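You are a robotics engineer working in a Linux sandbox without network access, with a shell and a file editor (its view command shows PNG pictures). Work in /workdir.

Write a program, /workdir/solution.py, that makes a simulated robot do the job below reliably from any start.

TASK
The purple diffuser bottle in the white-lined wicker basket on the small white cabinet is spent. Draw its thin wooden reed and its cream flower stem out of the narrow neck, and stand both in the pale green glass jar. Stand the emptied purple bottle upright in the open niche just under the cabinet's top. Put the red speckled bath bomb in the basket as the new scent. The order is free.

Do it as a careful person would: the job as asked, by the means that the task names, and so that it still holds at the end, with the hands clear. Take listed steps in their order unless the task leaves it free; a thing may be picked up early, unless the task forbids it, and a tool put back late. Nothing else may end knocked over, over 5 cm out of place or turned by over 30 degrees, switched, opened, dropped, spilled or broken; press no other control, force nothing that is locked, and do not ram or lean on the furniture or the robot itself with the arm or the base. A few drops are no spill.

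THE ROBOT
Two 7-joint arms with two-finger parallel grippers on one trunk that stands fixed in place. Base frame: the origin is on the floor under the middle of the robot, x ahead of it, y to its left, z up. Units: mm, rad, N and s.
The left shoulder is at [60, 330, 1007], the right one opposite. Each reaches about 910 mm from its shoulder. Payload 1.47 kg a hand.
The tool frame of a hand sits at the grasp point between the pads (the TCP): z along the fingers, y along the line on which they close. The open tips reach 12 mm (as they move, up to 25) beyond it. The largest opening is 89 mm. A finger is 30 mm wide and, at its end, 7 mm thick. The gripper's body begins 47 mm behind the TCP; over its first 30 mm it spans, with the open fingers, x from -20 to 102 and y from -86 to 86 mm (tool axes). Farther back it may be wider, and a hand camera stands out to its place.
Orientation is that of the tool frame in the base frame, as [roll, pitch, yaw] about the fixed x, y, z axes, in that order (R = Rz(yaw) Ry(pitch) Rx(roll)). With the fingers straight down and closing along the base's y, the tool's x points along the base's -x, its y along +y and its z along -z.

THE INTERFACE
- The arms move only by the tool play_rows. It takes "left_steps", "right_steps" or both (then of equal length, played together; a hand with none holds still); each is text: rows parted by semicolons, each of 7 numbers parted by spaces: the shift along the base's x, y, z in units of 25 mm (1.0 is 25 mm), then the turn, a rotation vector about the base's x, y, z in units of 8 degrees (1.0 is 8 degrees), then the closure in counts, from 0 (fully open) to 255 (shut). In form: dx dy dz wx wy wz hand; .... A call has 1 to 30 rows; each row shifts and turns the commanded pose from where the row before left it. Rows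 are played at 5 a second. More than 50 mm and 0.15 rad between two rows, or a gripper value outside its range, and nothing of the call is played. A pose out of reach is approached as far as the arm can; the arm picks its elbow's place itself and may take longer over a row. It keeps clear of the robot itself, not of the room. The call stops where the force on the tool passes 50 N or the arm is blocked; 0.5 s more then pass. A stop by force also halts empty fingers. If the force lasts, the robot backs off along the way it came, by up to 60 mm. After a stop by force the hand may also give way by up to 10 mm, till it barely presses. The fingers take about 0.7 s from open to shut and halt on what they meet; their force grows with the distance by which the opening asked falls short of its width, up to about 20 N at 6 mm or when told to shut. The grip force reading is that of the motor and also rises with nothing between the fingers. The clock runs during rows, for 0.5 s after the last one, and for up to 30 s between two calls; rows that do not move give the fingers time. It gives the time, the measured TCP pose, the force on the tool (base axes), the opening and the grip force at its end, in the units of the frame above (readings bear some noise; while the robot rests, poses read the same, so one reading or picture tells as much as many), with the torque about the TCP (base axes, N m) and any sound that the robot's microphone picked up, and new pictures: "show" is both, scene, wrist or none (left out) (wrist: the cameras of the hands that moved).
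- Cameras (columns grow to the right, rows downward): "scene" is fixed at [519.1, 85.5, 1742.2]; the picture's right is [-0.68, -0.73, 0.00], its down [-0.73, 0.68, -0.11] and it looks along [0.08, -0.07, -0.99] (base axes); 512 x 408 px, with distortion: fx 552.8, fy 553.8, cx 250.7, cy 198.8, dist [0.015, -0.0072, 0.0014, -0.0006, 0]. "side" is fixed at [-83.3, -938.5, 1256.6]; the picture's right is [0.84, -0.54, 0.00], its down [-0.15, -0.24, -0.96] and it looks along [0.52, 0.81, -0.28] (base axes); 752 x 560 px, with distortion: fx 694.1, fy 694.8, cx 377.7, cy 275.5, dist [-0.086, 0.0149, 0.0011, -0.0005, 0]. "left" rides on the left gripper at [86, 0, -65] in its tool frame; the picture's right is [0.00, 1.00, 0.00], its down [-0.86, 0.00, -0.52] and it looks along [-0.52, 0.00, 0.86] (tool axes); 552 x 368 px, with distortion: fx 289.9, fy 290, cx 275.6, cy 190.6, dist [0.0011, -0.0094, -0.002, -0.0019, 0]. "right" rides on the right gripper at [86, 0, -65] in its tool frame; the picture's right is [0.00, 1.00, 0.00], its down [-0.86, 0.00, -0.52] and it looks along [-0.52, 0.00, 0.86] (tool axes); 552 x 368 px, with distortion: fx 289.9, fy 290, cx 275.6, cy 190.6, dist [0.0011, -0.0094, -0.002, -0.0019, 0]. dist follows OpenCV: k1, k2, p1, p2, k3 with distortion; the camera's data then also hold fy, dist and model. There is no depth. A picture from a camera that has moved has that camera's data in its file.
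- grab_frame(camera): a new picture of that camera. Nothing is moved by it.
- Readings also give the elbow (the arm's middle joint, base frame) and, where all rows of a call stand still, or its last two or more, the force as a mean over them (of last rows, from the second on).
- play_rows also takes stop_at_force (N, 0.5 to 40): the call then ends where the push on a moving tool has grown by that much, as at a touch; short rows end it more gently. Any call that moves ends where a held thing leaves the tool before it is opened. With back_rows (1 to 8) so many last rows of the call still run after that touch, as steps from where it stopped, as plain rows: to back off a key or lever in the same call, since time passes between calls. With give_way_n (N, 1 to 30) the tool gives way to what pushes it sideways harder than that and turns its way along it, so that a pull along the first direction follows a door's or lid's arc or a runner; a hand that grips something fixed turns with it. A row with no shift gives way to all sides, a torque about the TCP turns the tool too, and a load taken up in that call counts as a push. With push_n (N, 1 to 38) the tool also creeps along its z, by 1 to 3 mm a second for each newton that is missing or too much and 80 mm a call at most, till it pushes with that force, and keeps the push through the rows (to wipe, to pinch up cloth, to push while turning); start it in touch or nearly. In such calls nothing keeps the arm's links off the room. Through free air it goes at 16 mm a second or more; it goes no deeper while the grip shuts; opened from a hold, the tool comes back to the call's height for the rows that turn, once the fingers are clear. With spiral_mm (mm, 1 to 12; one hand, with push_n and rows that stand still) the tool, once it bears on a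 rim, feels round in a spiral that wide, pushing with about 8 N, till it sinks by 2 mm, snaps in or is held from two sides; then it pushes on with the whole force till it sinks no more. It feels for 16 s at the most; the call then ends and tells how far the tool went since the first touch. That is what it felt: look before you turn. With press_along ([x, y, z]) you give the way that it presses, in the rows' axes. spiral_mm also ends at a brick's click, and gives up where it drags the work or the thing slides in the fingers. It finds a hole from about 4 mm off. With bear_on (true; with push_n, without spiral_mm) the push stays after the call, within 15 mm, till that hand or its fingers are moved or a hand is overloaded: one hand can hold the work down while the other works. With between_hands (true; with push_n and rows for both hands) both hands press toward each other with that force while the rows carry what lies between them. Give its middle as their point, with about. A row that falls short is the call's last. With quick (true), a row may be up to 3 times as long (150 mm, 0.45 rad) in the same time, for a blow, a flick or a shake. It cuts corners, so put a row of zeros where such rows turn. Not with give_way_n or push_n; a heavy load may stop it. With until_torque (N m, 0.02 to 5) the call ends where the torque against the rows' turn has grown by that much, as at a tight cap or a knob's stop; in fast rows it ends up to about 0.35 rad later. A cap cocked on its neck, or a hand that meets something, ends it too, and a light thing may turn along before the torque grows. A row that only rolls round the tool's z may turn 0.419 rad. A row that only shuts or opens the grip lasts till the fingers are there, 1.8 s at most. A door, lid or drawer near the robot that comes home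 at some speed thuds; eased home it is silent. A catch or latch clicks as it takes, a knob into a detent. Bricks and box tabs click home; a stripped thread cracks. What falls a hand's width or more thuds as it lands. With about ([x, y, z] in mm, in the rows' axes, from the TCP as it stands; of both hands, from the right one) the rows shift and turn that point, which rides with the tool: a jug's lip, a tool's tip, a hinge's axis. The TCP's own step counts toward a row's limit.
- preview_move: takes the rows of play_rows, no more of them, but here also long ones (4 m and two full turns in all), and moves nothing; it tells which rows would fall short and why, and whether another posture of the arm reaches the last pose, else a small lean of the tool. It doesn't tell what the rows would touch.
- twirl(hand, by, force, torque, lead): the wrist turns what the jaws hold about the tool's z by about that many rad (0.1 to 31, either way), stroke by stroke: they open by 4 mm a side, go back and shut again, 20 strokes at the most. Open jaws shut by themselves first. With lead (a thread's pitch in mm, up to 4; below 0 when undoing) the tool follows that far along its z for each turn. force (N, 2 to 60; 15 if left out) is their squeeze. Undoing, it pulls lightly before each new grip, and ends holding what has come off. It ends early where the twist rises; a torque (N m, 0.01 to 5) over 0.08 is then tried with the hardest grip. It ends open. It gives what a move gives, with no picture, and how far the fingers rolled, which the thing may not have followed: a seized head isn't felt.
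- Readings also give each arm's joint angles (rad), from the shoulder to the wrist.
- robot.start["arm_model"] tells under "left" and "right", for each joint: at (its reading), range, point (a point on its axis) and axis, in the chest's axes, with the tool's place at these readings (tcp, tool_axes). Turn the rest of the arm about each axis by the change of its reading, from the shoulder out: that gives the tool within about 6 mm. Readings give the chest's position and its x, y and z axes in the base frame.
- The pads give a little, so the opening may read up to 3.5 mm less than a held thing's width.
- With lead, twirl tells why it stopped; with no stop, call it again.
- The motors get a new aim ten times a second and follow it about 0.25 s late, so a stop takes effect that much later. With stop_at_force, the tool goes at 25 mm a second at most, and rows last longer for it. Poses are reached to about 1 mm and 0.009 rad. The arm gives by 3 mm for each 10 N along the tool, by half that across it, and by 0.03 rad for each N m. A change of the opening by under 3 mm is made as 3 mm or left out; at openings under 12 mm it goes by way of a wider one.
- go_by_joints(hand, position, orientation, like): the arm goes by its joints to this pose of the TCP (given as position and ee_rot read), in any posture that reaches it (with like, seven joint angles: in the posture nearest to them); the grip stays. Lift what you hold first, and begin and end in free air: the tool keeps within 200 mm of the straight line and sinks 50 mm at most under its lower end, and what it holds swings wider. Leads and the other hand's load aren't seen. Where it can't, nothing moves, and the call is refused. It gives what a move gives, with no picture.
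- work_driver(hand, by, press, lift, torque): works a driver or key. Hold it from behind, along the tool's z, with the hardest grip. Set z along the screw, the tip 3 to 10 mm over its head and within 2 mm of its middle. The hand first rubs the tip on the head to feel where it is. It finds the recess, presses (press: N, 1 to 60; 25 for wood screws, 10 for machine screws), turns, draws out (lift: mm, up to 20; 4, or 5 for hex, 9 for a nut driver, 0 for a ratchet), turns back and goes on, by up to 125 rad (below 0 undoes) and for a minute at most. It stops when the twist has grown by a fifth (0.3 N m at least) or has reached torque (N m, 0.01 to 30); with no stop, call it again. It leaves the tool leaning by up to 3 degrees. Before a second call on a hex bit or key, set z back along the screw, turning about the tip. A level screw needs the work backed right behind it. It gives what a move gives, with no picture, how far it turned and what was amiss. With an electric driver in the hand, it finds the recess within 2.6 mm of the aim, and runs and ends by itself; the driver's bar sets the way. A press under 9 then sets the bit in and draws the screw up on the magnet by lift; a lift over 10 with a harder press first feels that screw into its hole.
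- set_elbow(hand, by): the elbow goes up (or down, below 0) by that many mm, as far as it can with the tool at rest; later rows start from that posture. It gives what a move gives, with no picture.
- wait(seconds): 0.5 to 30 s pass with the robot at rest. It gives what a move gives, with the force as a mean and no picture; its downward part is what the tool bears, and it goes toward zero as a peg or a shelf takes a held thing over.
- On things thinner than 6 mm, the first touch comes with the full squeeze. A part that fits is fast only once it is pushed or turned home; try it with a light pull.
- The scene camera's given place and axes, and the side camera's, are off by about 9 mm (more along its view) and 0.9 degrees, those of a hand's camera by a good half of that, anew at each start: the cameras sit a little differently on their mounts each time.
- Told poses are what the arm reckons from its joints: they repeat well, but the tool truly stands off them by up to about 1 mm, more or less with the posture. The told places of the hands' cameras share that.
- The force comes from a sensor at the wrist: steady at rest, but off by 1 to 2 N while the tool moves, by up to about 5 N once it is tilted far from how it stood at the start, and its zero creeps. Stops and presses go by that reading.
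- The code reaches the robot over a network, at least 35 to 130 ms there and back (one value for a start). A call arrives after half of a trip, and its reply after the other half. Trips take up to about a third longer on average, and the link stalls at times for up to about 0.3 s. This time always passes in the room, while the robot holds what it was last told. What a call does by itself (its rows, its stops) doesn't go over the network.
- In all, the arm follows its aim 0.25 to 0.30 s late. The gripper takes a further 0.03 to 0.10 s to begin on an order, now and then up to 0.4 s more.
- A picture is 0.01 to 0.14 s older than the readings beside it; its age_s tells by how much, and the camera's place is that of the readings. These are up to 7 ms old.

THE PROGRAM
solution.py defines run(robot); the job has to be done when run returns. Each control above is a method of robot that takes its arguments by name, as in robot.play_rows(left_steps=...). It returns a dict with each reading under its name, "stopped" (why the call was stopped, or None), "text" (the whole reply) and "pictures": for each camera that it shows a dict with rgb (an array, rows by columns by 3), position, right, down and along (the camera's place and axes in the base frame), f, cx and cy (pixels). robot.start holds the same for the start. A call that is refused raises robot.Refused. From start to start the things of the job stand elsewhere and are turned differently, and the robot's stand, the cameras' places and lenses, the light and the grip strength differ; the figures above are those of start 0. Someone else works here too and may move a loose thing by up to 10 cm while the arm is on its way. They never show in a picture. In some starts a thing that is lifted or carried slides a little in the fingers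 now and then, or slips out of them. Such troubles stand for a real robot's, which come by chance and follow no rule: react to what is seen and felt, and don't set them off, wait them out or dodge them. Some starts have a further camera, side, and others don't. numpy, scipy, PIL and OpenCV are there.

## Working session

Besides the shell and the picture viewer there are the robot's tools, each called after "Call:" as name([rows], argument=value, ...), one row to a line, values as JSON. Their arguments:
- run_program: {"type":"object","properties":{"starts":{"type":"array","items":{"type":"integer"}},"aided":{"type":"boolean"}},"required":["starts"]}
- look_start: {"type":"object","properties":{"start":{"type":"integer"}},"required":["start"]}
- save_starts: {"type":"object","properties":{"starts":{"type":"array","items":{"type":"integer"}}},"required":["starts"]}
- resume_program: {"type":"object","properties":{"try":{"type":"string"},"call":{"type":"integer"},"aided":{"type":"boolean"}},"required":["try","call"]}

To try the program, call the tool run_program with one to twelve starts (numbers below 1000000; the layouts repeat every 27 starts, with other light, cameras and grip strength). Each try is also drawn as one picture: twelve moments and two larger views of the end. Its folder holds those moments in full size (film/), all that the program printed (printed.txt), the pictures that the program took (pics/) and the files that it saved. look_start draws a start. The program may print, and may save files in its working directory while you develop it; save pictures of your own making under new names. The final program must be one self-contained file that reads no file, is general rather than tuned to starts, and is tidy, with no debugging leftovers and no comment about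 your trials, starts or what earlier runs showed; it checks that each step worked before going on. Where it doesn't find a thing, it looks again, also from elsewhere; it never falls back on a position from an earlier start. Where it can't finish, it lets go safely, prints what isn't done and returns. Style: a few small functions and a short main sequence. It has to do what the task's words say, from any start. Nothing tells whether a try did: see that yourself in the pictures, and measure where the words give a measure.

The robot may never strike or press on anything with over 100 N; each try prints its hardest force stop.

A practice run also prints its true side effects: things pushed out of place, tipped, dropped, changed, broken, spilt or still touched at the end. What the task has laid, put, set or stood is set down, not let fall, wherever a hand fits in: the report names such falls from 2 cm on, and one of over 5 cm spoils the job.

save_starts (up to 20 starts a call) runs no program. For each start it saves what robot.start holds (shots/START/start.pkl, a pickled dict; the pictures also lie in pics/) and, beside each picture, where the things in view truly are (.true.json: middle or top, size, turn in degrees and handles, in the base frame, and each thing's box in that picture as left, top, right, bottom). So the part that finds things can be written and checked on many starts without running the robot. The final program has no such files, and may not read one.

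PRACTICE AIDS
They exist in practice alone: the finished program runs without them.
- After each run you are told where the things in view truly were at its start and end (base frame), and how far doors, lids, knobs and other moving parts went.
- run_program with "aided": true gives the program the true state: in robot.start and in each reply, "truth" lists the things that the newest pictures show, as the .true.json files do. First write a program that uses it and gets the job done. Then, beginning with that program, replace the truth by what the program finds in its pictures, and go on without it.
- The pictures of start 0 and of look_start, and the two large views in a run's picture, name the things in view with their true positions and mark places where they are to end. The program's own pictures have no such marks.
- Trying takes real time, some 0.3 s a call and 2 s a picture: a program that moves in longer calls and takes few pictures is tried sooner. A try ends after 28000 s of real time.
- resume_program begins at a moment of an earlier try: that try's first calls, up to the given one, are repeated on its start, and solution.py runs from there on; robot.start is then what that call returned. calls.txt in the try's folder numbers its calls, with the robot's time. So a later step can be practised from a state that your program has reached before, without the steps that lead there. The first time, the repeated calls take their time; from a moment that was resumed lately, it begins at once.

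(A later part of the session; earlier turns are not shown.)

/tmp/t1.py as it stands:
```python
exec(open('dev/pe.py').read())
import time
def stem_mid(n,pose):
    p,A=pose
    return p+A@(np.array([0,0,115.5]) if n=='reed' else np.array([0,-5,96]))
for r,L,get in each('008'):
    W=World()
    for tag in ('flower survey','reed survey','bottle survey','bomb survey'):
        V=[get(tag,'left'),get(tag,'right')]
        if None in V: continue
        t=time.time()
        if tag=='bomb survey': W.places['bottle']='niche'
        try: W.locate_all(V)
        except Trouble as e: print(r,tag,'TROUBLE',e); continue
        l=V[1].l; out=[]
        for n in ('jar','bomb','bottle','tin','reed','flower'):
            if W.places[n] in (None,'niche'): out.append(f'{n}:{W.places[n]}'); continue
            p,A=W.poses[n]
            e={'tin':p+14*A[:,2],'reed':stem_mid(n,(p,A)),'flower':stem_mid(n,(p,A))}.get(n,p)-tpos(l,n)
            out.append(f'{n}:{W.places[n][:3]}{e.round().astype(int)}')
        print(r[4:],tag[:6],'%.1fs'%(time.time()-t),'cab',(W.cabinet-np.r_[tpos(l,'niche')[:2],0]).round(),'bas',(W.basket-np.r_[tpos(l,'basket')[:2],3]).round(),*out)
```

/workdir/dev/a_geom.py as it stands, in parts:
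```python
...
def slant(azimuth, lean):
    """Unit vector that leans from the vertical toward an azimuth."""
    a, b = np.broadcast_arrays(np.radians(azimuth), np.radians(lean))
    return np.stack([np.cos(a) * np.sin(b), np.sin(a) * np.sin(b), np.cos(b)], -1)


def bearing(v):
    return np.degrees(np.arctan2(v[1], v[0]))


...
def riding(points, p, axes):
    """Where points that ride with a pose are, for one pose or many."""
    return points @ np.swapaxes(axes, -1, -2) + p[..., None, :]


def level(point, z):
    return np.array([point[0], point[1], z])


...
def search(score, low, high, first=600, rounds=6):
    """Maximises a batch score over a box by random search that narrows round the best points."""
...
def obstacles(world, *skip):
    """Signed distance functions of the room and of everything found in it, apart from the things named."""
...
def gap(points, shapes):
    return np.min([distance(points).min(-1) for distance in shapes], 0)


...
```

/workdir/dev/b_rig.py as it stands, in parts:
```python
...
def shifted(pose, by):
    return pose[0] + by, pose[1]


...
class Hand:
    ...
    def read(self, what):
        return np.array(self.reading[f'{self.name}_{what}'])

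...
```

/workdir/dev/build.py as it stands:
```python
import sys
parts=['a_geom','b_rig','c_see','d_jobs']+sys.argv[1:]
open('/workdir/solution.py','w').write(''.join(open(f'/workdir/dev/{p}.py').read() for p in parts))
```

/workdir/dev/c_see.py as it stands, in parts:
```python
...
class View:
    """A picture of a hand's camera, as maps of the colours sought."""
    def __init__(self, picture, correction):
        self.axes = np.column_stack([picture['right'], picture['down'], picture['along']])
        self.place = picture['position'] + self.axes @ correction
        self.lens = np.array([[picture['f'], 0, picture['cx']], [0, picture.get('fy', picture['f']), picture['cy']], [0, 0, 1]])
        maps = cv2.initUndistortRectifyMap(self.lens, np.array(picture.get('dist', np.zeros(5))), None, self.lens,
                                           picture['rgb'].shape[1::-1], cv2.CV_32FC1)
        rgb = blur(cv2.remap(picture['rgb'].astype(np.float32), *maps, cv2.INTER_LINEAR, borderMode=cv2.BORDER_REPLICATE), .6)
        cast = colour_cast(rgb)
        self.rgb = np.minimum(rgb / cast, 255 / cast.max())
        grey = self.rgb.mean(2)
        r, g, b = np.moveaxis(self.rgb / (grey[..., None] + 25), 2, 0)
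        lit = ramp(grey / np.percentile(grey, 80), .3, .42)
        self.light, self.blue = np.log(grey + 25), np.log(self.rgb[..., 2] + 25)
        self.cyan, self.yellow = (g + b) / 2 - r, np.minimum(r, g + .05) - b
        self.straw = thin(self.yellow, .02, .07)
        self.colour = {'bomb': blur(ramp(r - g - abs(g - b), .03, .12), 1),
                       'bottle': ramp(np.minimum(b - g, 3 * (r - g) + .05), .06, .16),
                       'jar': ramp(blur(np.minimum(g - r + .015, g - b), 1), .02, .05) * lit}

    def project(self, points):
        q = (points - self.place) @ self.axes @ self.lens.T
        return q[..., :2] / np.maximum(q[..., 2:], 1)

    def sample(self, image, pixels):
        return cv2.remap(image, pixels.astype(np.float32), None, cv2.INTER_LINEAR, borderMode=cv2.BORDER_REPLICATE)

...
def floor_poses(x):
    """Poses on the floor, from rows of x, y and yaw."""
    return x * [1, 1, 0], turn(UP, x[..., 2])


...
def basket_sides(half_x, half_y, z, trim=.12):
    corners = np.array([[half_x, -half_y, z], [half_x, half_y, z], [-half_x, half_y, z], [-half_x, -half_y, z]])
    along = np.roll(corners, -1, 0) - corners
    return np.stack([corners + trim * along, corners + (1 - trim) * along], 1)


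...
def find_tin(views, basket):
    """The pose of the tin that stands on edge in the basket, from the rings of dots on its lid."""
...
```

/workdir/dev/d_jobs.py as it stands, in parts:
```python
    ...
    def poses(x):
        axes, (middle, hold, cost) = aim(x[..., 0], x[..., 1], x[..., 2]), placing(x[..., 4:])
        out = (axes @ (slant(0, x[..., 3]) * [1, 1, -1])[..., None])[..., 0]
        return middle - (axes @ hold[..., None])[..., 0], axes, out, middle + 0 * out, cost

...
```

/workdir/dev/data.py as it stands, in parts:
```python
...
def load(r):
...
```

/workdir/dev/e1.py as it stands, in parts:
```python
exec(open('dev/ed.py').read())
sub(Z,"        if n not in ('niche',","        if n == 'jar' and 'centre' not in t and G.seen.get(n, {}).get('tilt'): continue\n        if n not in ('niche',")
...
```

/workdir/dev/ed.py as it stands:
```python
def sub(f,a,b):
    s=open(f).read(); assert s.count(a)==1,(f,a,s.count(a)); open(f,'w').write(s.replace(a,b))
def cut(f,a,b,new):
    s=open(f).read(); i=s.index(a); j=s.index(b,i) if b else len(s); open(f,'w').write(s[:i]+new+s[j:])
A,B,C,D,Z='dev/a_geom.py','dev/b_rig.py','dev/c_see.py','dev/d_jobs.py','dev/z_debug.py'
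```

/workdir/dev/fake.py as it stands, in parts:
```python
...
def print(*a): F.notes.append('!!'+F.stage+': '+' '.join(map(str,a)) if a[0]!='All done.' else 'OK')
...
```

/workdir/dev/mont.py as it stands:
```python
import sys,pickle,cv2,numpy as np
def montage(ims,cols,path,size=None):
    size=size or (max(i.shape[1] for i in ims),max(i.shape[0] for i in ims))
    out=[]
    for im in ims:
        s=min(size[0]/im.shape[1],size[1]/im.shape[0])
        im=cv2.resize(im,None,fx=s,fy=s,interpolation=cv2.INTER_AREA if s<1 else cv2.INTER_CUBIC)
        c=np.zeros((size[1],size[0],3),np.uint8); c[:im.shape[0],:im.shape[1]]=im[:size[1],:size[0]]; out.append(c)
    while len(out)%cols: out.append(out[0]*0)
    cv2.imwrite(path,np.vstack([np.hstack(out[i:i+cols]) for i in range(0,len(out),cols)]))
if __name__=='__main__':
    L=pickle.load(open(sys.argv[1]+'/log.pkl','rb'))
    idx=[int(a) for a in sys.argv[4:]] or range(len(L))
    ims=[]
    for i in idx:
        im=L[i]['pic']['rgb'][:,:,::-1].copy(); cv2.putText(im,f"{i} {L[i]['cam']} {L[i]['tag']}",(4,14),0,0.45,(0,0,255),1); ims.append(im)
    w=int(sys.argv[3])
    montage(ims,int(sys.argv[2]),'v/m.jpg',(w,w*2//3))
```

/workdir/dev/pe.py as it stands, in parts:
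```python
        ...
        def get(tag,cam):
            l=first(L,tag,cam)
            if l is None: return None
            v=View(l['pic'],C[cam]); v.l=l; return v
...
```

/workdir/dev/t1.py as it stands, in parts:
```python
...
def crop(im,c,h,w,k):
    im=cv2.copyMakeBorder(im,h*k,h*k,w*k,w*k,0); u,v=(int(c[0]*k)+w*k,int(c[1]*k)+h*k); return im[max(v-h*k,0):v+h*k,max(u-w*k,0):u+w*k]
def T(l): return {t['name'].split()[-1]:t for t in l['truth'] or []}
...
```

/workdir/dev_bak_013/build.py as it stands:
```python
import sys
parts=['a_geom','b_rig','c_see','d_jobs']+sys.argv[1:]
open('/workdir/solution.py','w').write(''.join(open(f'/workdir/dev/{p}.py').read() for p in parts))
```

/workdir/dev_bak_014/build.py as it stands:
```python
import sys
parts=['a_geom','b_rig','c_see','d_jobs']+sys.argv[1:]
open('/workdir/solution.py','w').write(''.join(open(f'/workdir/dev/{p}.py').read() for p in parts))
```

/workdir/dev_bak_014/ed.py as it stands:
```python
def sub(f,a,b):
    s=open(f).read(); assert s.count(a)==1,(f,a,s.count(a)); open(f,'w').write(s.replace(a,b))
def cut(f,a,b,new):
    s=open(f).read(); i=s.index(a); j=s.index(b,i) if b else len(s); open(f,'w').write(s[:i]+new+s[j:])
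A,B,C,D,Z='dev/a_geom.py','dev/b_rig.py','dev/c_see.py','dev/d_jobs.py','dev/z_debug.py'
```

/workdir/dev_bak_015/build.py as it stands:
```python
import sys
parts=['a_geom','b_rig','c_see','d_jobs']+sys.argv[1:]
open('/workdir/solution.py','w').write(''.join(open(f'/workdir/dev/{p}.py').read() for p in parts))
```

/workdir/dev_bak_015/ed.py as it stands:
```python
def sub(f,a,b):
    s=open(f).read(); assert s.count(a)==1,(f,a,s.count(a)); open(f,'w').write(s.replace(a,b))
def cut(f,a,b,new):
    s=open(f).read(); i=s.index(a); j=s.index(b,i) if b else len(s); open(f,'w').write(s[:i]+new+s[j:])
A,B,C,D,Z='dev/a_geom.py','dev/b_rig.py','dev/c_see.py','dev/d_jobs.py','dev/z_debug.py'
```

```bash
cd /workdir; cp solution.py dev/solution_015.py; ls runs/015_start1000 runs/015_start1000/film; ls runs/015_start1000/pics | tail -6; cat runs/015_start1000/printed.txt | head -20
```

```text
runs/015_start1000:
calls.txt
film
film.png
pics
printed.txt
solution.py

runs/015_start1000/film:
00_0s.png
01_17s.png
02_39s.png
03_58s.png
04_76s.png
05_95s.png
06_115s.png
07_136s.png
08_164s.png
09_199s.png
10_241s.png
11_284s.png
196_left.json
196_left.png
203_left.json
203_left.png
204_right.json
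204_right.png
the left hand did not arrive: it fell short
All done.
```

View /workdir/runs/015_start1010/film.png

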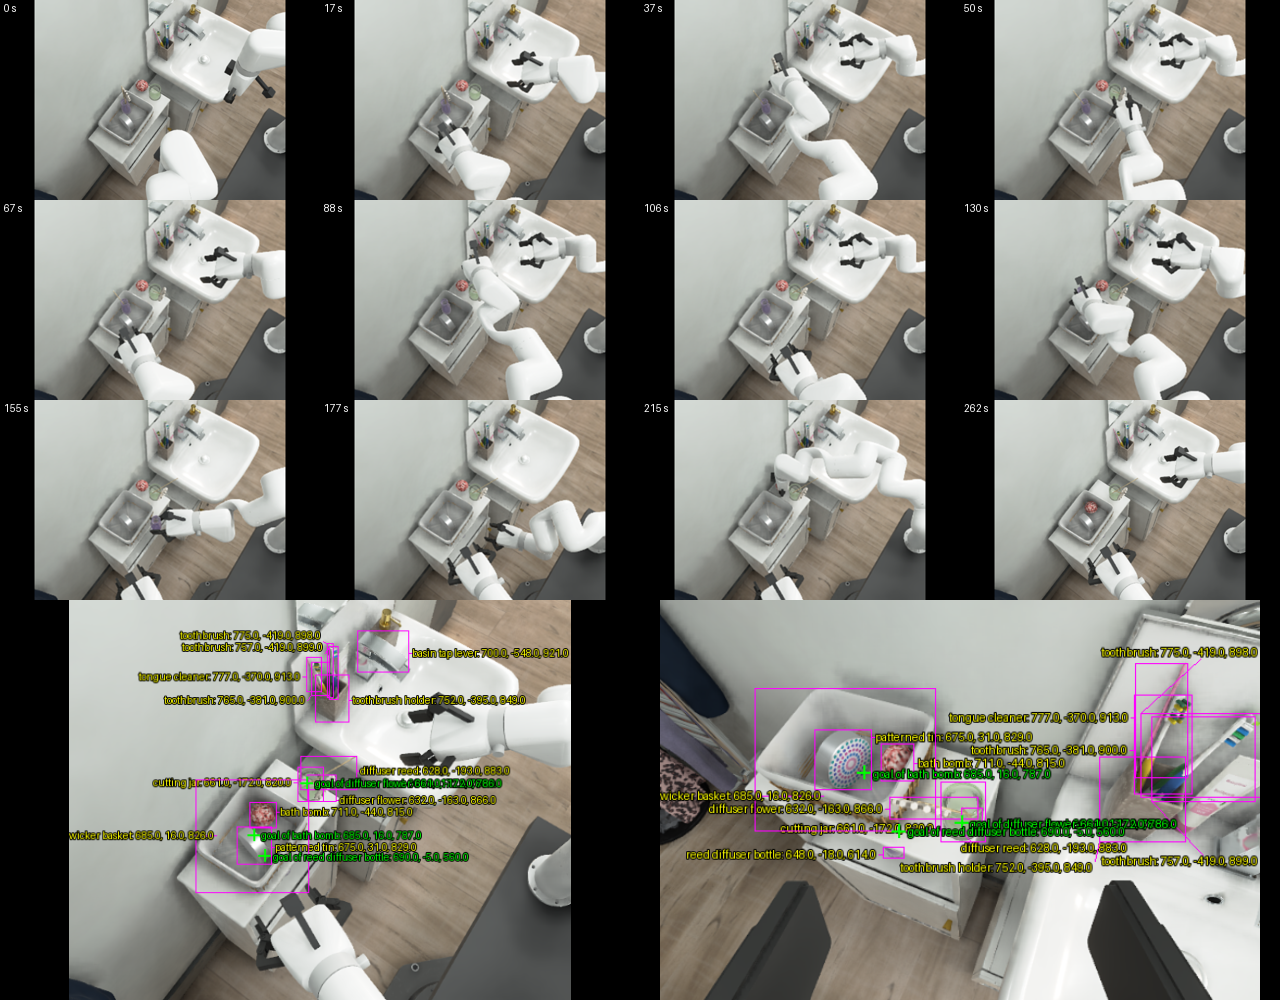

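```bash
cd /workdir; cat > dev/ends.py <<'E'
import sys,glob,json,numpy as np
from PIL import Image,ImageDraw
tiles=[]
for d in sorted(glob.glob(f'runs/{sys.argv[1]}_start*')):
    pics=sorted(glob.glob(d+'/pics/*_right.json')); low=[p for p in pics if json.load(open(p))['position'][2]<800]
    left=sorted(glob.glob(d+'/pics/*_left.png'))[-1]
    a=Image.open(low[-1][:-4]+'png').crop((156,0,396,260)).resize((150,162)) if low else Image.new('RGB',(150,162))
    b=Image.open(left).crop((80,0,552,260)).resize((294,162))
    t=Image.new('RGB',(444,162)); t.paste(a,(0,0)); t.paste(b,(150,0)); ImageDraw.Draw(t).text((2,2),d.split('start')[1],fill='red'); tiles.append(t)
M=Image.new('RGB',(444*3,162*((len(tiles)+2)//3)))
for i,t in enumerate(tiles): M.paste(t,(444*(i%3),162*(i//3)))
M.save('/tmp/ends.png')
E
python3 dev/ends.py 015; sed -n 1,400p runs/015_start1000/calls.txt | cut -c1-110 | awk 'NR>60 && NR<125' | grep -n -v grab | head -5
```

```text
1:61 93.9 s go_by_joints
3:63 95.3 s play_rows
5:65 96.4 s play_rows
6:66 99.5 s play_rows
7:67 102.2 s play_rows
```

View /tmp/ends.png

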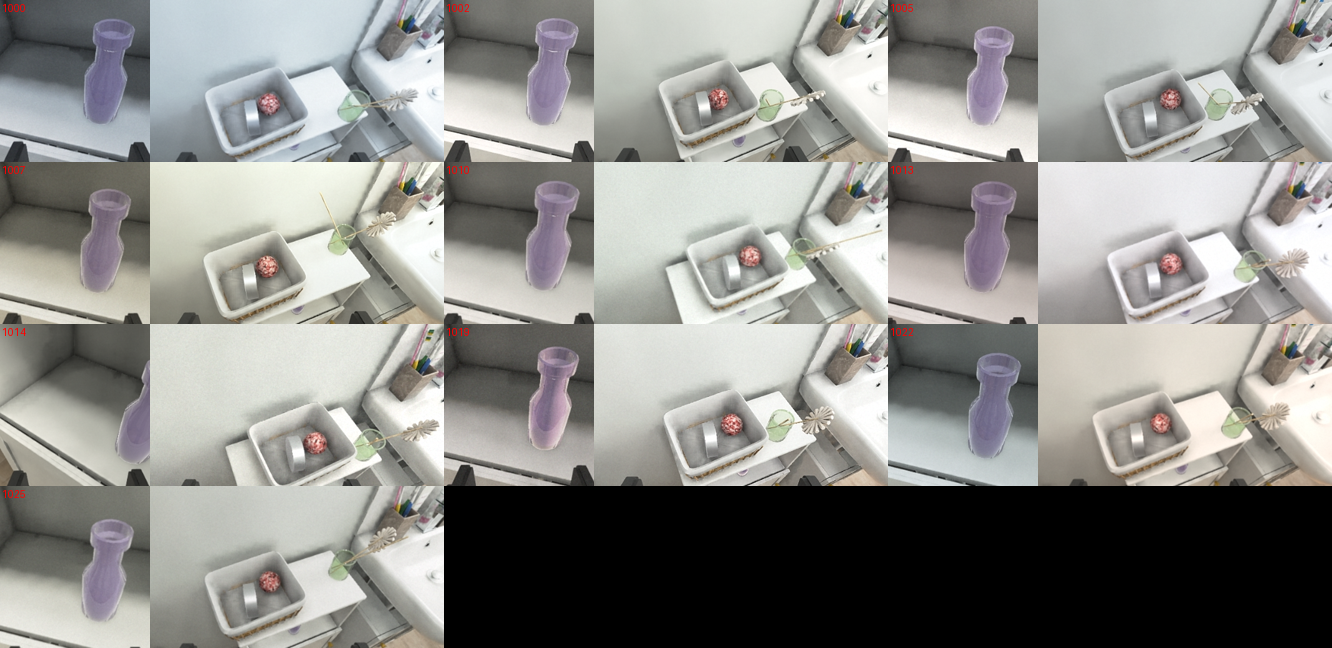

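```bash
cd /workdir; cat > dev/y_move.py <<'E'


# ---- practice only: make the remembered place of a thing stale, once for each step
def _stale(world, what, rng):
    group = {'basket': [n for n, p in world.places.items() if p == 'basket' or p == 'bottle'],
             'jar': ['jar'] + [n for n, p in world.places.items() if p == 'jar'], 'bomb': ['bomb']}[what]
    others = obstacles(world, 'cabinet', what, *group)
    for _ in range(3000):
        d = rng.uniform(35, 100) * slant(rng.uniform(0, 360), 90)
        if what == 'basket':
            pts = riding(basket_sides(86, 101, 800, 0).reshape(-1, 3), *floor_poses(world.basket + d)); pts = np.vstack([pts, (pts[::2] + pts[1::2]) / 2])
            ok = gap(pts, others) > -3 and (abs((world.basket + d - world.cabinet)[:2]) < [45, 150]).all()
        else:
            c = world[what] + d
            ok = gap(level(c, 815)[None], others) > 45 and (abs((c - world.cabinet)[:2]) < [75, 165]).all()
        if ok:
            for n in group: world.poses[n] = shifted(world.poses[n], d)
            if what == 'basket': world.basket = world.basket + d
            return print('!! PRACTICE stale', what, d)
    print('!! PRACTICE no place for', what)
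def _hook(fn, what):
    f, done = globals()[fn], set()
    def g(left, right, world, name):
        if name not in done:
            done.add(name); _stale(world, what, np.random.default_rng(int(abs(world.cabinet).sum() * 1000) + len(name) + len(fn)))
        return f(left, right, world, name)
    globals()[fn] = g
for _f, _w in (('fetch_stem', 'basket'), ('put_stem', 'jar'), ('fetch_bottle', 'basket'), ('fetch_bomb', 'bomb'), ('put_bomb', 'basket')): _hook(_f, _w)
E
python3 dev/build.py z_debug y_move; python3 -c "print([(s,s%27) for s in (1107,1112,1116,1119)])"
```

```text
[(1107, 0), (1112, 5), (1116, 9), (1119, 12)]
```

Call:
run_program(starts=[1107,1112,1116,1119], aided=true)

```text
start 1107: the program ran to its end; ended at 359 s after 230 calls; force stops 0; side effects: none; picture: runs/016_start1107/film.png
truly, at the start (base frame, mm): diffuser reed middle [729.0, 76.0, 908.0], turned 25.0 degrees; cutting jar top [654.0, -29.0, 786.0], turned -105.0 degrees; diffuser flower middle [721.0, 73.0, 889.0], turned -20.0 degrees; reed diffuser bottle middle [725.0, 84.0, 841.0], turned -20.0 degrees; side cabinet niche top [690.0, 45.0, 560.0], turned -90.0 degrees; bath bomb middle [742.0, -117.0, 810.0], turned 85.0 degrees; wicker basket top [685.0, 124.0, 787.0], turned 0.0 degrees
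truly, at the end (base frame, mm): diffuser reed middle [631.0, 3.0, 882.0], turned 31.0 degrees; cutting jar top [654.0, -29.0, 786.0], turned -105.0 degrees; diffuser flower middle [623.0, -31.0, 866.0], turned -46.0 degrees; reed diffuser bottle middle [641.0, 39.0, 614.0], turned -58.0 degrees; side cabinet niche top [690.0, 45.0, 560.0], turned -90.0 degrees; bath bomb middle [700.0, 92.0, 818.0], turned 131.0 degrees; wicker basket top [685.0, 124.0, 787.0], turned 0.0 degrees; patterned tin middle [675.0, 139.0, 829.0], turned -11.0 degrees; wicker basket middle [685.0, 124.0, 826.0], turned 3.0 degrees; toothbrush middle [765.0, -331.0, 900.0], turned -59.0 degrees; cutting jar middle [654.0, -29.0, 820.0], turned -105.0 degrees; tongue cleaner middle [777.0, -320.0, 913.0], turned 1.0 degrees; toothbrush middle [757.0, -369.0, 899.0], turned -23.0 degrees; toothbrush middle [775.0, -369.0, 898.0], turned 29.0 degrees; toothbrush holder middle [752.0, -345.0, 849.0], turned 0.0 degrees; basin tap lever middle [700.0, -498.0, 921.0], turned to -0.0 degrees (shut 0.0, open 25.0)
truly, parts that move: basin tap lever turns from 0 (shut) to 25 (open) degrees: -0 at the start, -0 to -0 on the way, -0 at the end; tap head turns from -40 (shut) to 40 (open) degrees: -0 at the start, -0 to -0 on the way, -0 at the end; side cabinet door turns from 0 (shut) to 105 (open) degrees: 0 at the start, 0 to 0 on the way, 0 at the end; pop-up plug slides from 0 (shut) to 11 (open) mm: -0 at the start, -0 to -0 on the way, -0 at the end

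start 1112: the program ran to its end; ended at 374 s after 247 calls; force stops 0; side effects: none; picture: runs/016_start1112/film.png
truly, at the start (base frame, mm): diffuser reed middle [779.0, 20.0, 908.0], turned 25.0 degrees; cutting jar top [668.0, -125.0, 786.0], turned 0.0 degrees; diffuser flower middle [771.0, 17.0, 889.0], turned -20.0 degrees; reed diffuser bottle middle [775.0, 28.0, 841.0], turned -20.0 degrees; side cabinet niche top [740.0, 45.0, 560.0], turned -90.0 degrees; bath bomb middle [777.0, -95.0, 810.0], turned 9.0 degrees; wicker basket top [735.0, 68.0, 787.0], turned 0.0 degrees; cutting jar middle [668.0, -125.0, 820.0], turned 0.0 degrees
truly, at the end (base frame, mm): diffuser reed middle [643.0, -99.0, 885.0], turned 52.0 degrees; cutting jar top [666.0, -126.0, 786.0], turned -1.0 degrees; diffuser flower middle [636.0, -124.0, 865.0], turned -83.0 degrees; reed diffuser bottle middle [694.0, 32.0, 614.0], turned -73.0 degrees; bath bomb middle [766.0, 5.0, 816.0], turned -103.0 degrees; wicker basket top [735.0, 68.0, 787.0], turned 0.0 degrees; cutting jar middle [666.0, -126.0, 820.0], turned -1.0 degrees; patterned tin middle [725.0, 83.0, 829.0], turned -12.0 degrees; toothbrush middle [815.0, -331.0, 900.0], turned -59.0 degrees; toothbrush middle [807.0, -369.0, 899.0], turned -23.0 degrees; tongue cleaner middle [827.0, -320.0, 913.0], turned 1.0 degrees; wicker basket middle [735.0, 68.0, 826.0], turned 3.0 degrees; toothbrush middle [825.0, -369.0, 898.0], turned 29.0 degrees; toothbrush holder middle [802.0, -345.0, 849.0], turned 0.0 degrees; basin tap lever middle [750.0, -498.0, 921.0], turned to -0.0 degrees (shut 0.0, open 25.0)
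truly, parts that move: basin tap lever turns from 0 (shut) to 25 (open) degrees: -0 at the start, -0 to -0 on the way, -0 at the end; tap head turns from -40 (shut) to 40 (open) degrees: -0 at the start, -0 to -0 on the way, -0 at the end; pop-up plug slides from 0 (shut) to 11 (open) mm: -0 at the start, -0 to -0 on the way, -0 at the end; side cabinet door turns from 0 (shut) to 105 (open) degrees: 0 at the start, 0 to 0 on the way, 0 at the end

start 1116: the program ran to its end; ended at 391 s after 245 calls; force stops 0; side effects: none; picture: runs/016_start1116/film.png
truly, at the start (base frame, mm): diffuser reed middle [779.0, 68.0, 908.0], turned 25.0 degrees; cutting jar top [688.0, -55.0, 786.0], turned -92.0 degrees; diffuser flower middle [771.0, 65.0, 889.0], turned -20.0 degrees; reed diffuser bottle middle [775.0, 76.0, 841.0], turned -20.0 degrees; side cabinet niche top [740.0, 45.0, 560.0], turned -90.0 degrees; bath bomb middle [791.0, -101.0, 810.0], turned 179.0 degrees; wicker basket top [735.0, 116.0, 787.0], turned 0.0 degrees; cutting jar middle [688.0, -55.0, 820.0], turned -92.0 degrees
truly, at the end (base frame, mm): diffuser reed middle [658.0, -28.0, 883.0], turned 34.0 degrees; cutting jar top [687.0, -55.0, 786.0], turned -91.0 degrees; diffuser flower middle [657.0, -65.0, 866.0], turned -42.0 degrees; reed diffuser bottle middle [697.0, 29.0, 614.0], turned -76.0 degrees; side cabinet niche top [740.0, 45.0, 560.0], turned -90.0 degrees; bath bomb middle [747.0, 67.0, 815.0], turned 147.0 degrees; wicker basket top [735.0, 116.0, 787.0], turned 0.0 degrees; patterned tin middle [725.0, 131.0, 829.0], turned -12.0 degrees; cutting jar middle [687.0, -55.0, 820.0], turned -91.0 degrees; wicker basket middle [735.0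, 116.0, 826.0], turned 3.0 degrees; toothbrush middle [815.0, -331.0, 900.0], turned -59.0 degrees; toothbrush middle [807.0, -369.0, 899.0], turned -23.0 degrees; tongue cleaner middle [827.0, -320.0, 913.0], turned 1.0 degrees; toothbrush middle [825.0, -369.0, 898.0], turned 29.0 degrees; toothbrush holder middle [802.0, -345.0, 849.0], turned 0.0 degrees; basin tap lever middle [750.0, -498.0, 921.0], turned to -0.0 degrees (shut 0.0, open 25.0)
truly, parts that move: basin tap lever turns from 0 (shut) to 25 (open) degrees: -0 at the start, -0 to -0 on the way, -0 at the end; tap head turns from -40 (shut) to 40 (open) degrees: -0 at the start, -0 to -0 on the way, -0 at the end; side cabinet door turns from 0 (shut) to 105 (open) degrees: 0 at the start, 0 to 0 on the way, 0 at the end

start 1119: the program ran to its end; ended at 496 s after 311 calls; force stops 0; side effects: none; picture: runs/016_start1119/film.png
truly, at the start (base frame, mm): diffuser reed middle [779.0, 74.0, 908.0], turned 25.0 degrees; cutting jar top [673.0, -47.0, 786.0], turned -134.0 degrees; diffuser flower middle [771.0, 71.0, 889.0], turned -20.0 degrees; reed diffuser bottle middle [775.0, 82.0, 841.0], turned -20.0 degrees; side cabinet niche top [740.0, 45.0, 560.0], turned -90.0 degrees; bath bomb middle [800.0, -51.0, 810.0], turned 94.0 degrees; wicker basket top [735.0, 122.0, 787.0], turned 0.0 degrees
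truly, at the end (base frame, mm): diffuser reed middle [644.0, -21.0, 883.0], turned 34.0 degrees; cutting jar top [673.0, -47.0, 786.0], turned -133.0 degrees; diffuser flower middle [644.0, -56.0, 866.0], turned -42.0 degrees; reed diffuser bottle middle [689.0, 34.0, 614.0], turned -88.0 degrees; bath bomb middle [769.0, 58.0, 818.0], turned -87.0 degrees; wicker basket top [735.0, 122.0, 787.0], turned 0.0 degrees; patterned tin middle [720.0, 147.0, 829.0], turned -15.0 degrees; cutting jar middle [673.0, -47.0, 820.0], turned -133.0 degrees; wicker basket middle [735.0, 122.0, 826.0], turned 3.0 degrees; toothbrush middle [815.0, -331.0, 900.0], turned -59.0 degrees; toothbrush middle [807.0, -369.0, 899.0], turned -23.0 degrees; tongue cleaner middle [827.0, -320.0, 913.0], turned 1.0 degrees; toothbrush middle [825.0, -369.0, 898.0], turned 29.0 degrees; toothbrush holder middle [802.0, -345.0, 849.0], turned 0.0 degrees; basin tap lever middle [750.0, -498.0, 921.0], turned to -0.0 degrees (shut 0.0, open 25.0)
truly, parts that move: basin tap lever turns from 0 (shut) to 25 (open) degrees: -0 at the start, -0 to -0 on the way, -0 at the end; tap head turns from -40 (shut) to 40 (open) degrees: -0 at the start, -0 to -0 on the way, -0 at the end; pop-up plug slides from 0 (shut) to 11 (open) mm: -0 at the start, -0 to -0 on the way, -0 at the end; side cabinet door turns from 0 (shut) to 105 (open) degrees: 0 at the start, 0 to 0 on the way, 0 at the end
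```

```bash
cd /workdir; cp dev/solution_015.py solution.py; for s in 1107 1112 1116 1119; do echo == $s; grep -E '!!|done' runs/016_start$s/trace.txt | grep -v slid | cut -c1-120; done; echo; awk '/put_bomb/{f=1} f' runs/016_start1119/trace.txt | grep -E 'plan|basket|tin|let go|TEXT' | cut -c1-130 | head -30
```

```text
== 1107
t11 !! PRACTICE stale basket [  8. -55.   0.]
t19 !! TROUBLE fetch_flower the bottle has been moved
t41 !! PRACTICE stale jar [  7. -63.   0.]
t45 !! TROUBLE put_flower the jar has been moved
t98 !! PRACTICE stale basket [ 18. -86.   0.]
t104 !! TROUBLE fetch_reed the bottle has been moved
t121 !! PRACTICE stale jar [43. -2.  0.]
t124 !! TROUBLE put_reed the jar has been moved
t169 !! PRACTICE stale basket [-38.  32.   0.]
t176 !! TROUBLE fetch_bottle the bottle has been moved
t252 !! PRACTICE stale bomb [ 1. 67.  0.]
t268 !! TROUBLE fetch_bomb the bomb has been moved
t301 !! PRACTICE stale basket [  4. -63.   0.]
t316 !! TROUBLE put_bomb the basket has been moved
t347 !! put_bomb: bomb [699.  88. 818.]->[701.  91. 818.] yaw 131.0 tilt 35
t359 All done.
== 1112
t11 !! PRACTICE stale basket [  9. -54.   0.]
t18 !! TROUBLE fetch_flower the bottle has been moved
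t37 !! PRACTICE stale jar [19. 33.  0.]
t42 !! TROUBLE put_flower the jar has been moved
t84 !! PRACTICE stale basket [ -5. -63.   0.]
t90 !! TROUBLE fetch_reed the bottle has been moved
t108 !! PRACTICE stale jar [23. 28.  0.]
t111 !! TROUBLE put_reed the jar has been moved
t160 !! PRACTICE stale basket [-15.  37.   0.]
t168 !! TROUBLE fetch_bottle the bottle has been moved
t254 !! PRACTICE stale bomb [-40.   9.   0.]
t268 !! TROUBLE fetch_bomb the bomb has been moved
t300 !! PRACTICE stale basket [18. 80.  0.]
t336 !! TROUBLE put_bomb the basket has been moved
t366 !! put_bomb: bomb [751.  30. 817.]->[748.  27. 816.] yaw -97.0 tilt 111
t368 !! put_bomb: bomb [748.  27. 816.]->[759.  14. 817.] yaw -93.0 tilt 88
t368 !! put_bomb: bomb [759.  14. 817.]->[756.  14. 817.] yaw -90.0 tilt 92
t369 !! survey: bomb [756.  14. 817.]->[766.   5. 816.] yaw -102.0 tilt 75
t373 All done.
== 1116
t12 !! PRACTICE stale basket [-18. -78.   0.]
t18 !! TROUBLE fetch_flower the bottle has been moved
t41 !! PRACTICE stale jar [ -6. -58.   0.]
t45 !! TROUBLE put_flower the jar has been moved
t89 !! PRACTICE stale basket [-39.  54.   0.]
t94 !! TROUBLE fetch_reed the bottle has been moved
t112 !! PRACTICE stale jar [44. 23.  0.]
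t116 !! TROUBLE put_reed the jar has been moved
t158 !! PRACTICE stale basket [  6. -57.   0.]
t170 !! TROUBLE fetch_bottle the bottle has been moved
t264 !! PRACTICE stale bomb [-26.  69.   0.]
t278 !! TROUBLE fetch_bomb the bomb has been moved
t312 !! PRACTICE stale basket [-36.  26.   0.]
t331 !! TROUBLE put_bomb the basket has been moved
t380 !! put_bomb: bomb [745.  60. 815.]->[747.  66. 815.] yaw 146.0 tilt 126
t390 All done.
== 1119
t11 !! PRACTICE stale basket [ 1. 40.  0.]
t17 !! TROUBLE fetch_flower the bottle has been moved
t35 !! PRACTICE stale jar [ 38. -10.   0.]
t40 !! TROUBLE put_flower the jar has been moved
t80 !! PRACTICE stale basket [-25. -36.   0.]
t86 !! TROUBLE fetch_reed the bottle has been moved
t103 !! PRACTICE stale jar [ 23. -69.   0.]
t106 !! TROUBLE put_reed the jar has been moved
t147 !! PRACTICE stale basket [  3. -37.   0.]
t153 !! TROUBLE fetch_bottle the bottle has been moved
t240 !! PRACTICE stale bomb [-25. -36.   0.]
t256 !! TROUBLE fetch_bomb the bomb has been moved
t289 !! PRACTICE stale basket [-0. 46.  0.]
t323 !! TROUBLE put_bomb the basket has been moved
t347 !! put_bomb: tin [725. 137. 829.]->[729. 142. 831.] yaw -13.0 tilt 7
t347 !! force put_bomb left [ 1. -3. 15.]
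t347 !! TROUBLE put_bomb the left hand did not arrive: it fell short
t348 !! back_off: tin [729. 142. 831.]->[725. 138. 829.] yaw -11.0 tilt 0
t348 !! TROUBLE back_off the left hand did not arrive: it fell short
t370 !! put_bomb: tin [725. 138. 829.]->[724. 145. 829.] yaw -14.0 tilt 2
t370 !! TROUBLE put_bomb the left hand did not arrive: it fell short
t371 !! back_off: tin [724. 145. 829.]->[720. 147. 829.] yaw -15.0 tilt 0
t371 !! TROUBLE back_off the left hand did not arrive: it fell short
t397 !! set_aside: bomb [ 775. -105.  812.]->[778. -94. 811.] yaw 88.0 tilt 75
t400 !! set_aside: bomb [778. -94. 811.]->[777. -91. 811.] yaw 90.0 tilt 75
t431 !! TROUBLE put_bomb the right arm finds no way
t484 !! put_bomb: bomb [747.  88. 817.]->[767.  64. 819.] yaw -88.0 tilt 30
t486 !! put_bomb: bomb [767.  64. 819.]->[769.  58. 818.] yaw -87.0 tilt 18
t495 All done.

t289    plan right 66 [-2. -3. -3. -4.]
t289    plan left 66 [7. 6. 6. 3.]
t314    let go right bomb foot [ 471.    3. 1081.] [-2  2 -1] F [-0.  0. -1.]
t323    basket [-11.  35.   2.] 0.49
t323    basket [-10.  -4.   2.] 1.41
t323 !! TROUBLE put_bomb the basket has been moved
t323 the basket has been moved
t332    basket [-7. -3.  4.] 0.90
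t332    tin [-40   0   0] 0.46 yaw -120
t332    plan left 66 [13. 12. 12.  9.]
t345    basket [-9. -2.  4.] 1.42
t345    basket [-9. -2.  5.] 1.42
t347 !! put_bomb: tin [725. 137. 829.]->[729. 142. 831.] yaw -13.0 tilt 7
t348 !! back_off: tin [729. 142. 831.]->[725. 138. 829.] yaw -11.0 tilt 0
t355    basket [-7. -3.  5.] 0.91
t355    tin [-42   7   0] 0.46 yaw -120
t355    plan left 66 [13. 12. 11.  9.]
t368    basket [-9. -3.  3.] 1.32
t368    basket [-9. -4.  3.] 1.32
t370 !! put_bomb: tin [725. 138. 829.]->[724. 145. 829.] yaw -14.0 tilt 2
t371 !! back_off: tin [724. 145. 829.]->[720. 147. 829.] yaw -15.0 tilt 0
t376    basket [-7. -2.  5.] 0.91
t376    tin [-39  11   0] 0.47 yaw -112
t396    let go left bomb foot [ 777. -107.  815.] [ 2 -2  3] F [ 1. -1.  0.]
t405    basket [-4. -3.  2.] 1.00
t405    tin [-9 -3  0] 0.39 yaw -14
t409    plan right 70 [11. 10. 10.  8.]
t431    plan right 66 [ 2.  1. -1. -3.]
t443    basket [-5. -4.  2.] 0.94
t443    tin [-10  -4   0] 0.39 yaw -14
```

```bash
cd /workdir; cat dev/t1.py; grep -E 'correction|cabinet|body|  basket|  tin' runs/016_start1119/trace.txt | head -12 | cut -c1-100; echo; grep -h '   tin' runs/01[1346]_*/trace.txt | python3 -c "
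import sys,re,numpy as np
E=[]
for l in sys.stdin:
    m=re.search(r'\[(.*?)\] ([\d.]+)',l); e=np.array(m.group(1).split(),float); E.append((np.linalg.norm(e[:2]),float(m.group(2))))
E=np.array(E); print(len(E),'bad>15:',(E[:,0]>15).sum(),'scores bad',np.sort(E[E[:,0]>15,1]),'good pct',np.percentile(E[E[:,0]<=15,1],[0,5,50,100]))"; python3 - <<'E'
import pickle, numpy as np
np.set_printoptions(precision=0, suppress=True, linewidth=200)
m=pickle.load(open('runs/016_start1119/moves.pkl','rb'))['moves']
for x in m:
    if 344<x['t']<351: print(x['hand'], round(x['t'],1), x['stage'], x['pose'][0], np.round(100*x['pose'][1][:,2]), 'q',np.round(100*x['q']), x['f'], [k for k in x['args']][:2], x['args'].get('left_steps','')[:50])
E
```

```text
import sys,pickle
for p in ('a_geom','b_rig','c_see','d_jobs'): exec(compile(open(f'dev/{p}.py').read(),p,'exec'))
sys.path.insert(0,'dev')
from mont import montage
np.set_printoptions(precision=1, suppress=True, linewidth=200)
def draw(im,view,pts,col=(0,0,255),k=1,r=12):
    for u,v in view.project(np.reshape(pts,(-1,3))): cv2.circle(im,(int((u+.5)*k*16-8),int((v+.5)*k*16-8)),r,col,-1,cv2.LINE_AA,4)
def img(view,k=1): return cv2.resize(np.clip(view.rgb,0,255).astype(np.uint8)[:,:,::-1],None,fx=k,fy=k,interpolation=cv2.INTER_CUBIC)
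def crop(im,c,h,w,k):
    im=cv2.copyMakeBorder(im,h*k,h*k,w*k,w*k,0); u,v=(int(c[0]*k)+w*k,int(c[1]*k)+h*k); return im[max(v-h*k,0):v+h*k,max(u-w*k,0):u+w*k]
def T(l): return {t['name'].split()[-1]:t for t in l['truth'] or []}
def V(l,L):
    c=L[-1]['hands'][l['cam']][4]
    return View(l['pic'],c)
t6    correction [-6. -1.  0.]
t11    correction [1. 2. 3.]
t11    #3 body jar [-3  0  0] 0.76
t11    #3 body bomb [-6  1  1] 0.84
t11    #3 body bottle [-4  0  0] 0.64
t11    cabinet [733.  43.   0.] [-7. -2.  0.] 0.60
t11    basket [-4. -4.  2.] 1.00
t11    tin [-9 -3  0] 0.37 yaw -10
t17    #5 body bottle [-3  0  0] 0.58
t23    #7 body jar [-3  0  0] 0.83
t23    #7 body bomb [-5  1  1] 0.84
t23    #7 body bottle [-4  0  0] 0.63

241 bad>15: 47 scores bad [0.35 0.36 0.36 0.36 0.36 0.37 0.37 0.37 0.38 0.38 0.39 0.39 0.39 0.4
 0.4  0.4  0.4  0.4  0.41 0.41 0.41 0.41 0.41 0.42 0.42 0.42 0.42 0.42
 0.42 0.42 0.42 0.42 0.43 0.43 0.43 0.44 0.45 0.45 0.45 0.45 0.46 0.46
 0.46 0.46 0.46 0.46 0.47] good pct [0.24 0.27 0.33 0.45]
left 344.1 put_bomb [ 712.   79. 1015.] [ 22. -27. -94.] q [ 34.  57.  -4. 123.  25. 106. -48.] [ 0. -1. -2.] ['hand', 'position'] 
left 345.4 put_bomb [728. 103. 920.] [   5.    1. -100.] q [ 39.  95. -12.  77.   7. 138. -39.] [ 0. -1. -1.] ['hand', 'position'] 
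left 347.1 put_bomb [734. 101. 891.] [   8.    2. -100.] q [ 40.  95. -13.  86.   6. 127. -38.] [ 1. -3. 15.] ['left_steps'] 0.0283 0.0039 -0.4521 0.0034 0.0015 0.0006 255;0.0
left 348.3 back_off [726. 105. 904.] [   3.    1. -100.] q [ 38.  96. -11.  78.   8. 138. -39.] [ 0. -0. -1.] ['left_steps'] -0.1080 0.0460 0.5760 -0.0439 0.0926 0.0143 255;-0
left 349.8 survey [717. 105. 997.] [ 24. -14. -96.] q [ 38.  57.  -9. 125.  12. 104. -38.] [ 0. -0. -2.] ['hand', 'position'] 
```

```bash
cd /workdir; cat > dev/tin_ev.py <<'E'
exec(open('dev/t1.py').read())
import glob
cases=[]
for d in sorted(glob.glob('runs/01[1346]_*')):
    try: L=pickle.load(open(d+'/log.pkl','rb'))
    except Exception: continue
    S=[i for i in range(len(L)-1) if 'survey' in L[i]['caller'] and L[i]['cam']=='left' and L[i+1]['cam']=='right']
    held=[i for i in S if any(h[1]=='bomb' for h in L[i]['hands'].values())]
    for i in sorted({S[0],S[min(3,len(S)-1)],S[-1],*held[:2]}):
        t={**T(L[i]),**T(L[i+1])}
        if 'tin' not in t or 'basket' not in t: continue
        b=np.array(t['basket'].get('centre',t['basket'].get('top')),float); b[2]=3
        cases.append(dict(run=d[5:],i=i,kind='held' if i in held else 'last' if i==S[-1] else 'first' if i==S[0] else 'mid',basket=b,tin=np.array(t['tin']['centre']),pics=[(L[j]['pic'],L[-1]['hands'][L[j]['cam']][4]) for j in (i,i+1)]))
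pickle.dump(cases,open('/tmp/tin_cases.pkl','wb')); print(len(cases))
circle=slant(np.arange(0,360,15),90); R=[3,16,24,35,39,48]
rows=[]
for c in cases:
    views=[View(*p) for p in c['pics']]
    (p,A),s=find_tin(views,c['basket']); e=np.linalg.norm((p+14*A[:,2]-c['tin'])[:2])
    best=[[float(v.sample(v.cyan,v.project(riding(r*circle,p[None],A[None]))).mean()) for r in R] for v in views]
    k=int(np.argmax([np.dot(b,[-1,.7,-.7,.8,.8,-.6]) for b in best]))
    bomb=float(views[k].sample(views[k].colour['bomb'],views[k].project(riding(16*circle,p[None],A[None]))).mean())
    rows.append((e>15,*best[k],bomb))
rows=np.array(rows); np.set_printoptions(precision=2)
for bad in (0,1): print('bad' if bad else 'good',int((rows[:,0]==bad).sum())); print(np.percentile(rows[rows[:,0]==bad,1:],[0,50,100],axis=0))
E
OMP_NUM_THREADS=2 python3 dev/tin_ev.py
```

```text
103
good 70
[[-0.1   0.07 -0.11  0.06  0.07 -0.03  0.  ]
 [-0.04  0.13 -0.06  0.08  0.1  -0.    0.  ]
 [-0.03  0.21 -0.03  0.1   0.16  0.02  0.01]]
bad 33
[[-0.7  -0.4  -0.4  -0.21 -0.16 -0.13  0.6 ]
 [-0.53 -0.3  -0.24 -0.1  -0.07 -0.08  0.81]
 [-0.42 -0.15 -0.08 -0.03 -0.01 -0.    1.  ]]
```

```bash
cd /workdir; python3 - <<'E'
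exec(open('dev/ed.py').read())
sub(C, "self.cyan, self.yellow = (g + b) / 2 - r, np.minimum(r, g + .05) - b", "self.cyan, self.yellow = np.maximum((g + b) / 2 - r, -.1), np.minimum(r, g + .05) - b")
E
cat > dev/tin_ev2.py <<'E'
exec(open('dev/t1.py').read())
out=[]
for c in pickle.load(open('/tmp/tin_cases.pkl','rb')):
    (p,A),s=find_tin([View(*p) for p in c['pics']],c['basket']); e=(p+14*A[:,2]-c['tin'])[:2]
    out.append((np.linalg.norm(e),s,bearing(A[:,2])-90))
    if np.linalg.norm(e)>10: print(c['run'],c['i'],c['kind'],e,round(s,2),round(bearing(A[:,2])-90))
np.set_printoptions(precision=2); print(np.percentile(out,[0,5,50,95,100],axis=0))
E
OMP_NUM_THREADS=2 python3 dev/tin_ev2.py
```

```text
014_start55 20 mid [5.3 8.7] 0.34 -12
014_start55 40 last [5.8 9. ] 0.34 -11
[[  0.89   0.23 -38.48]
 [  1.35   0.25 -13.46]
 [  3.73   0.32 -11.8 ]
 [  9.64   0.39  -7.06]
 [ 10.71   0.44   6.14]]
```

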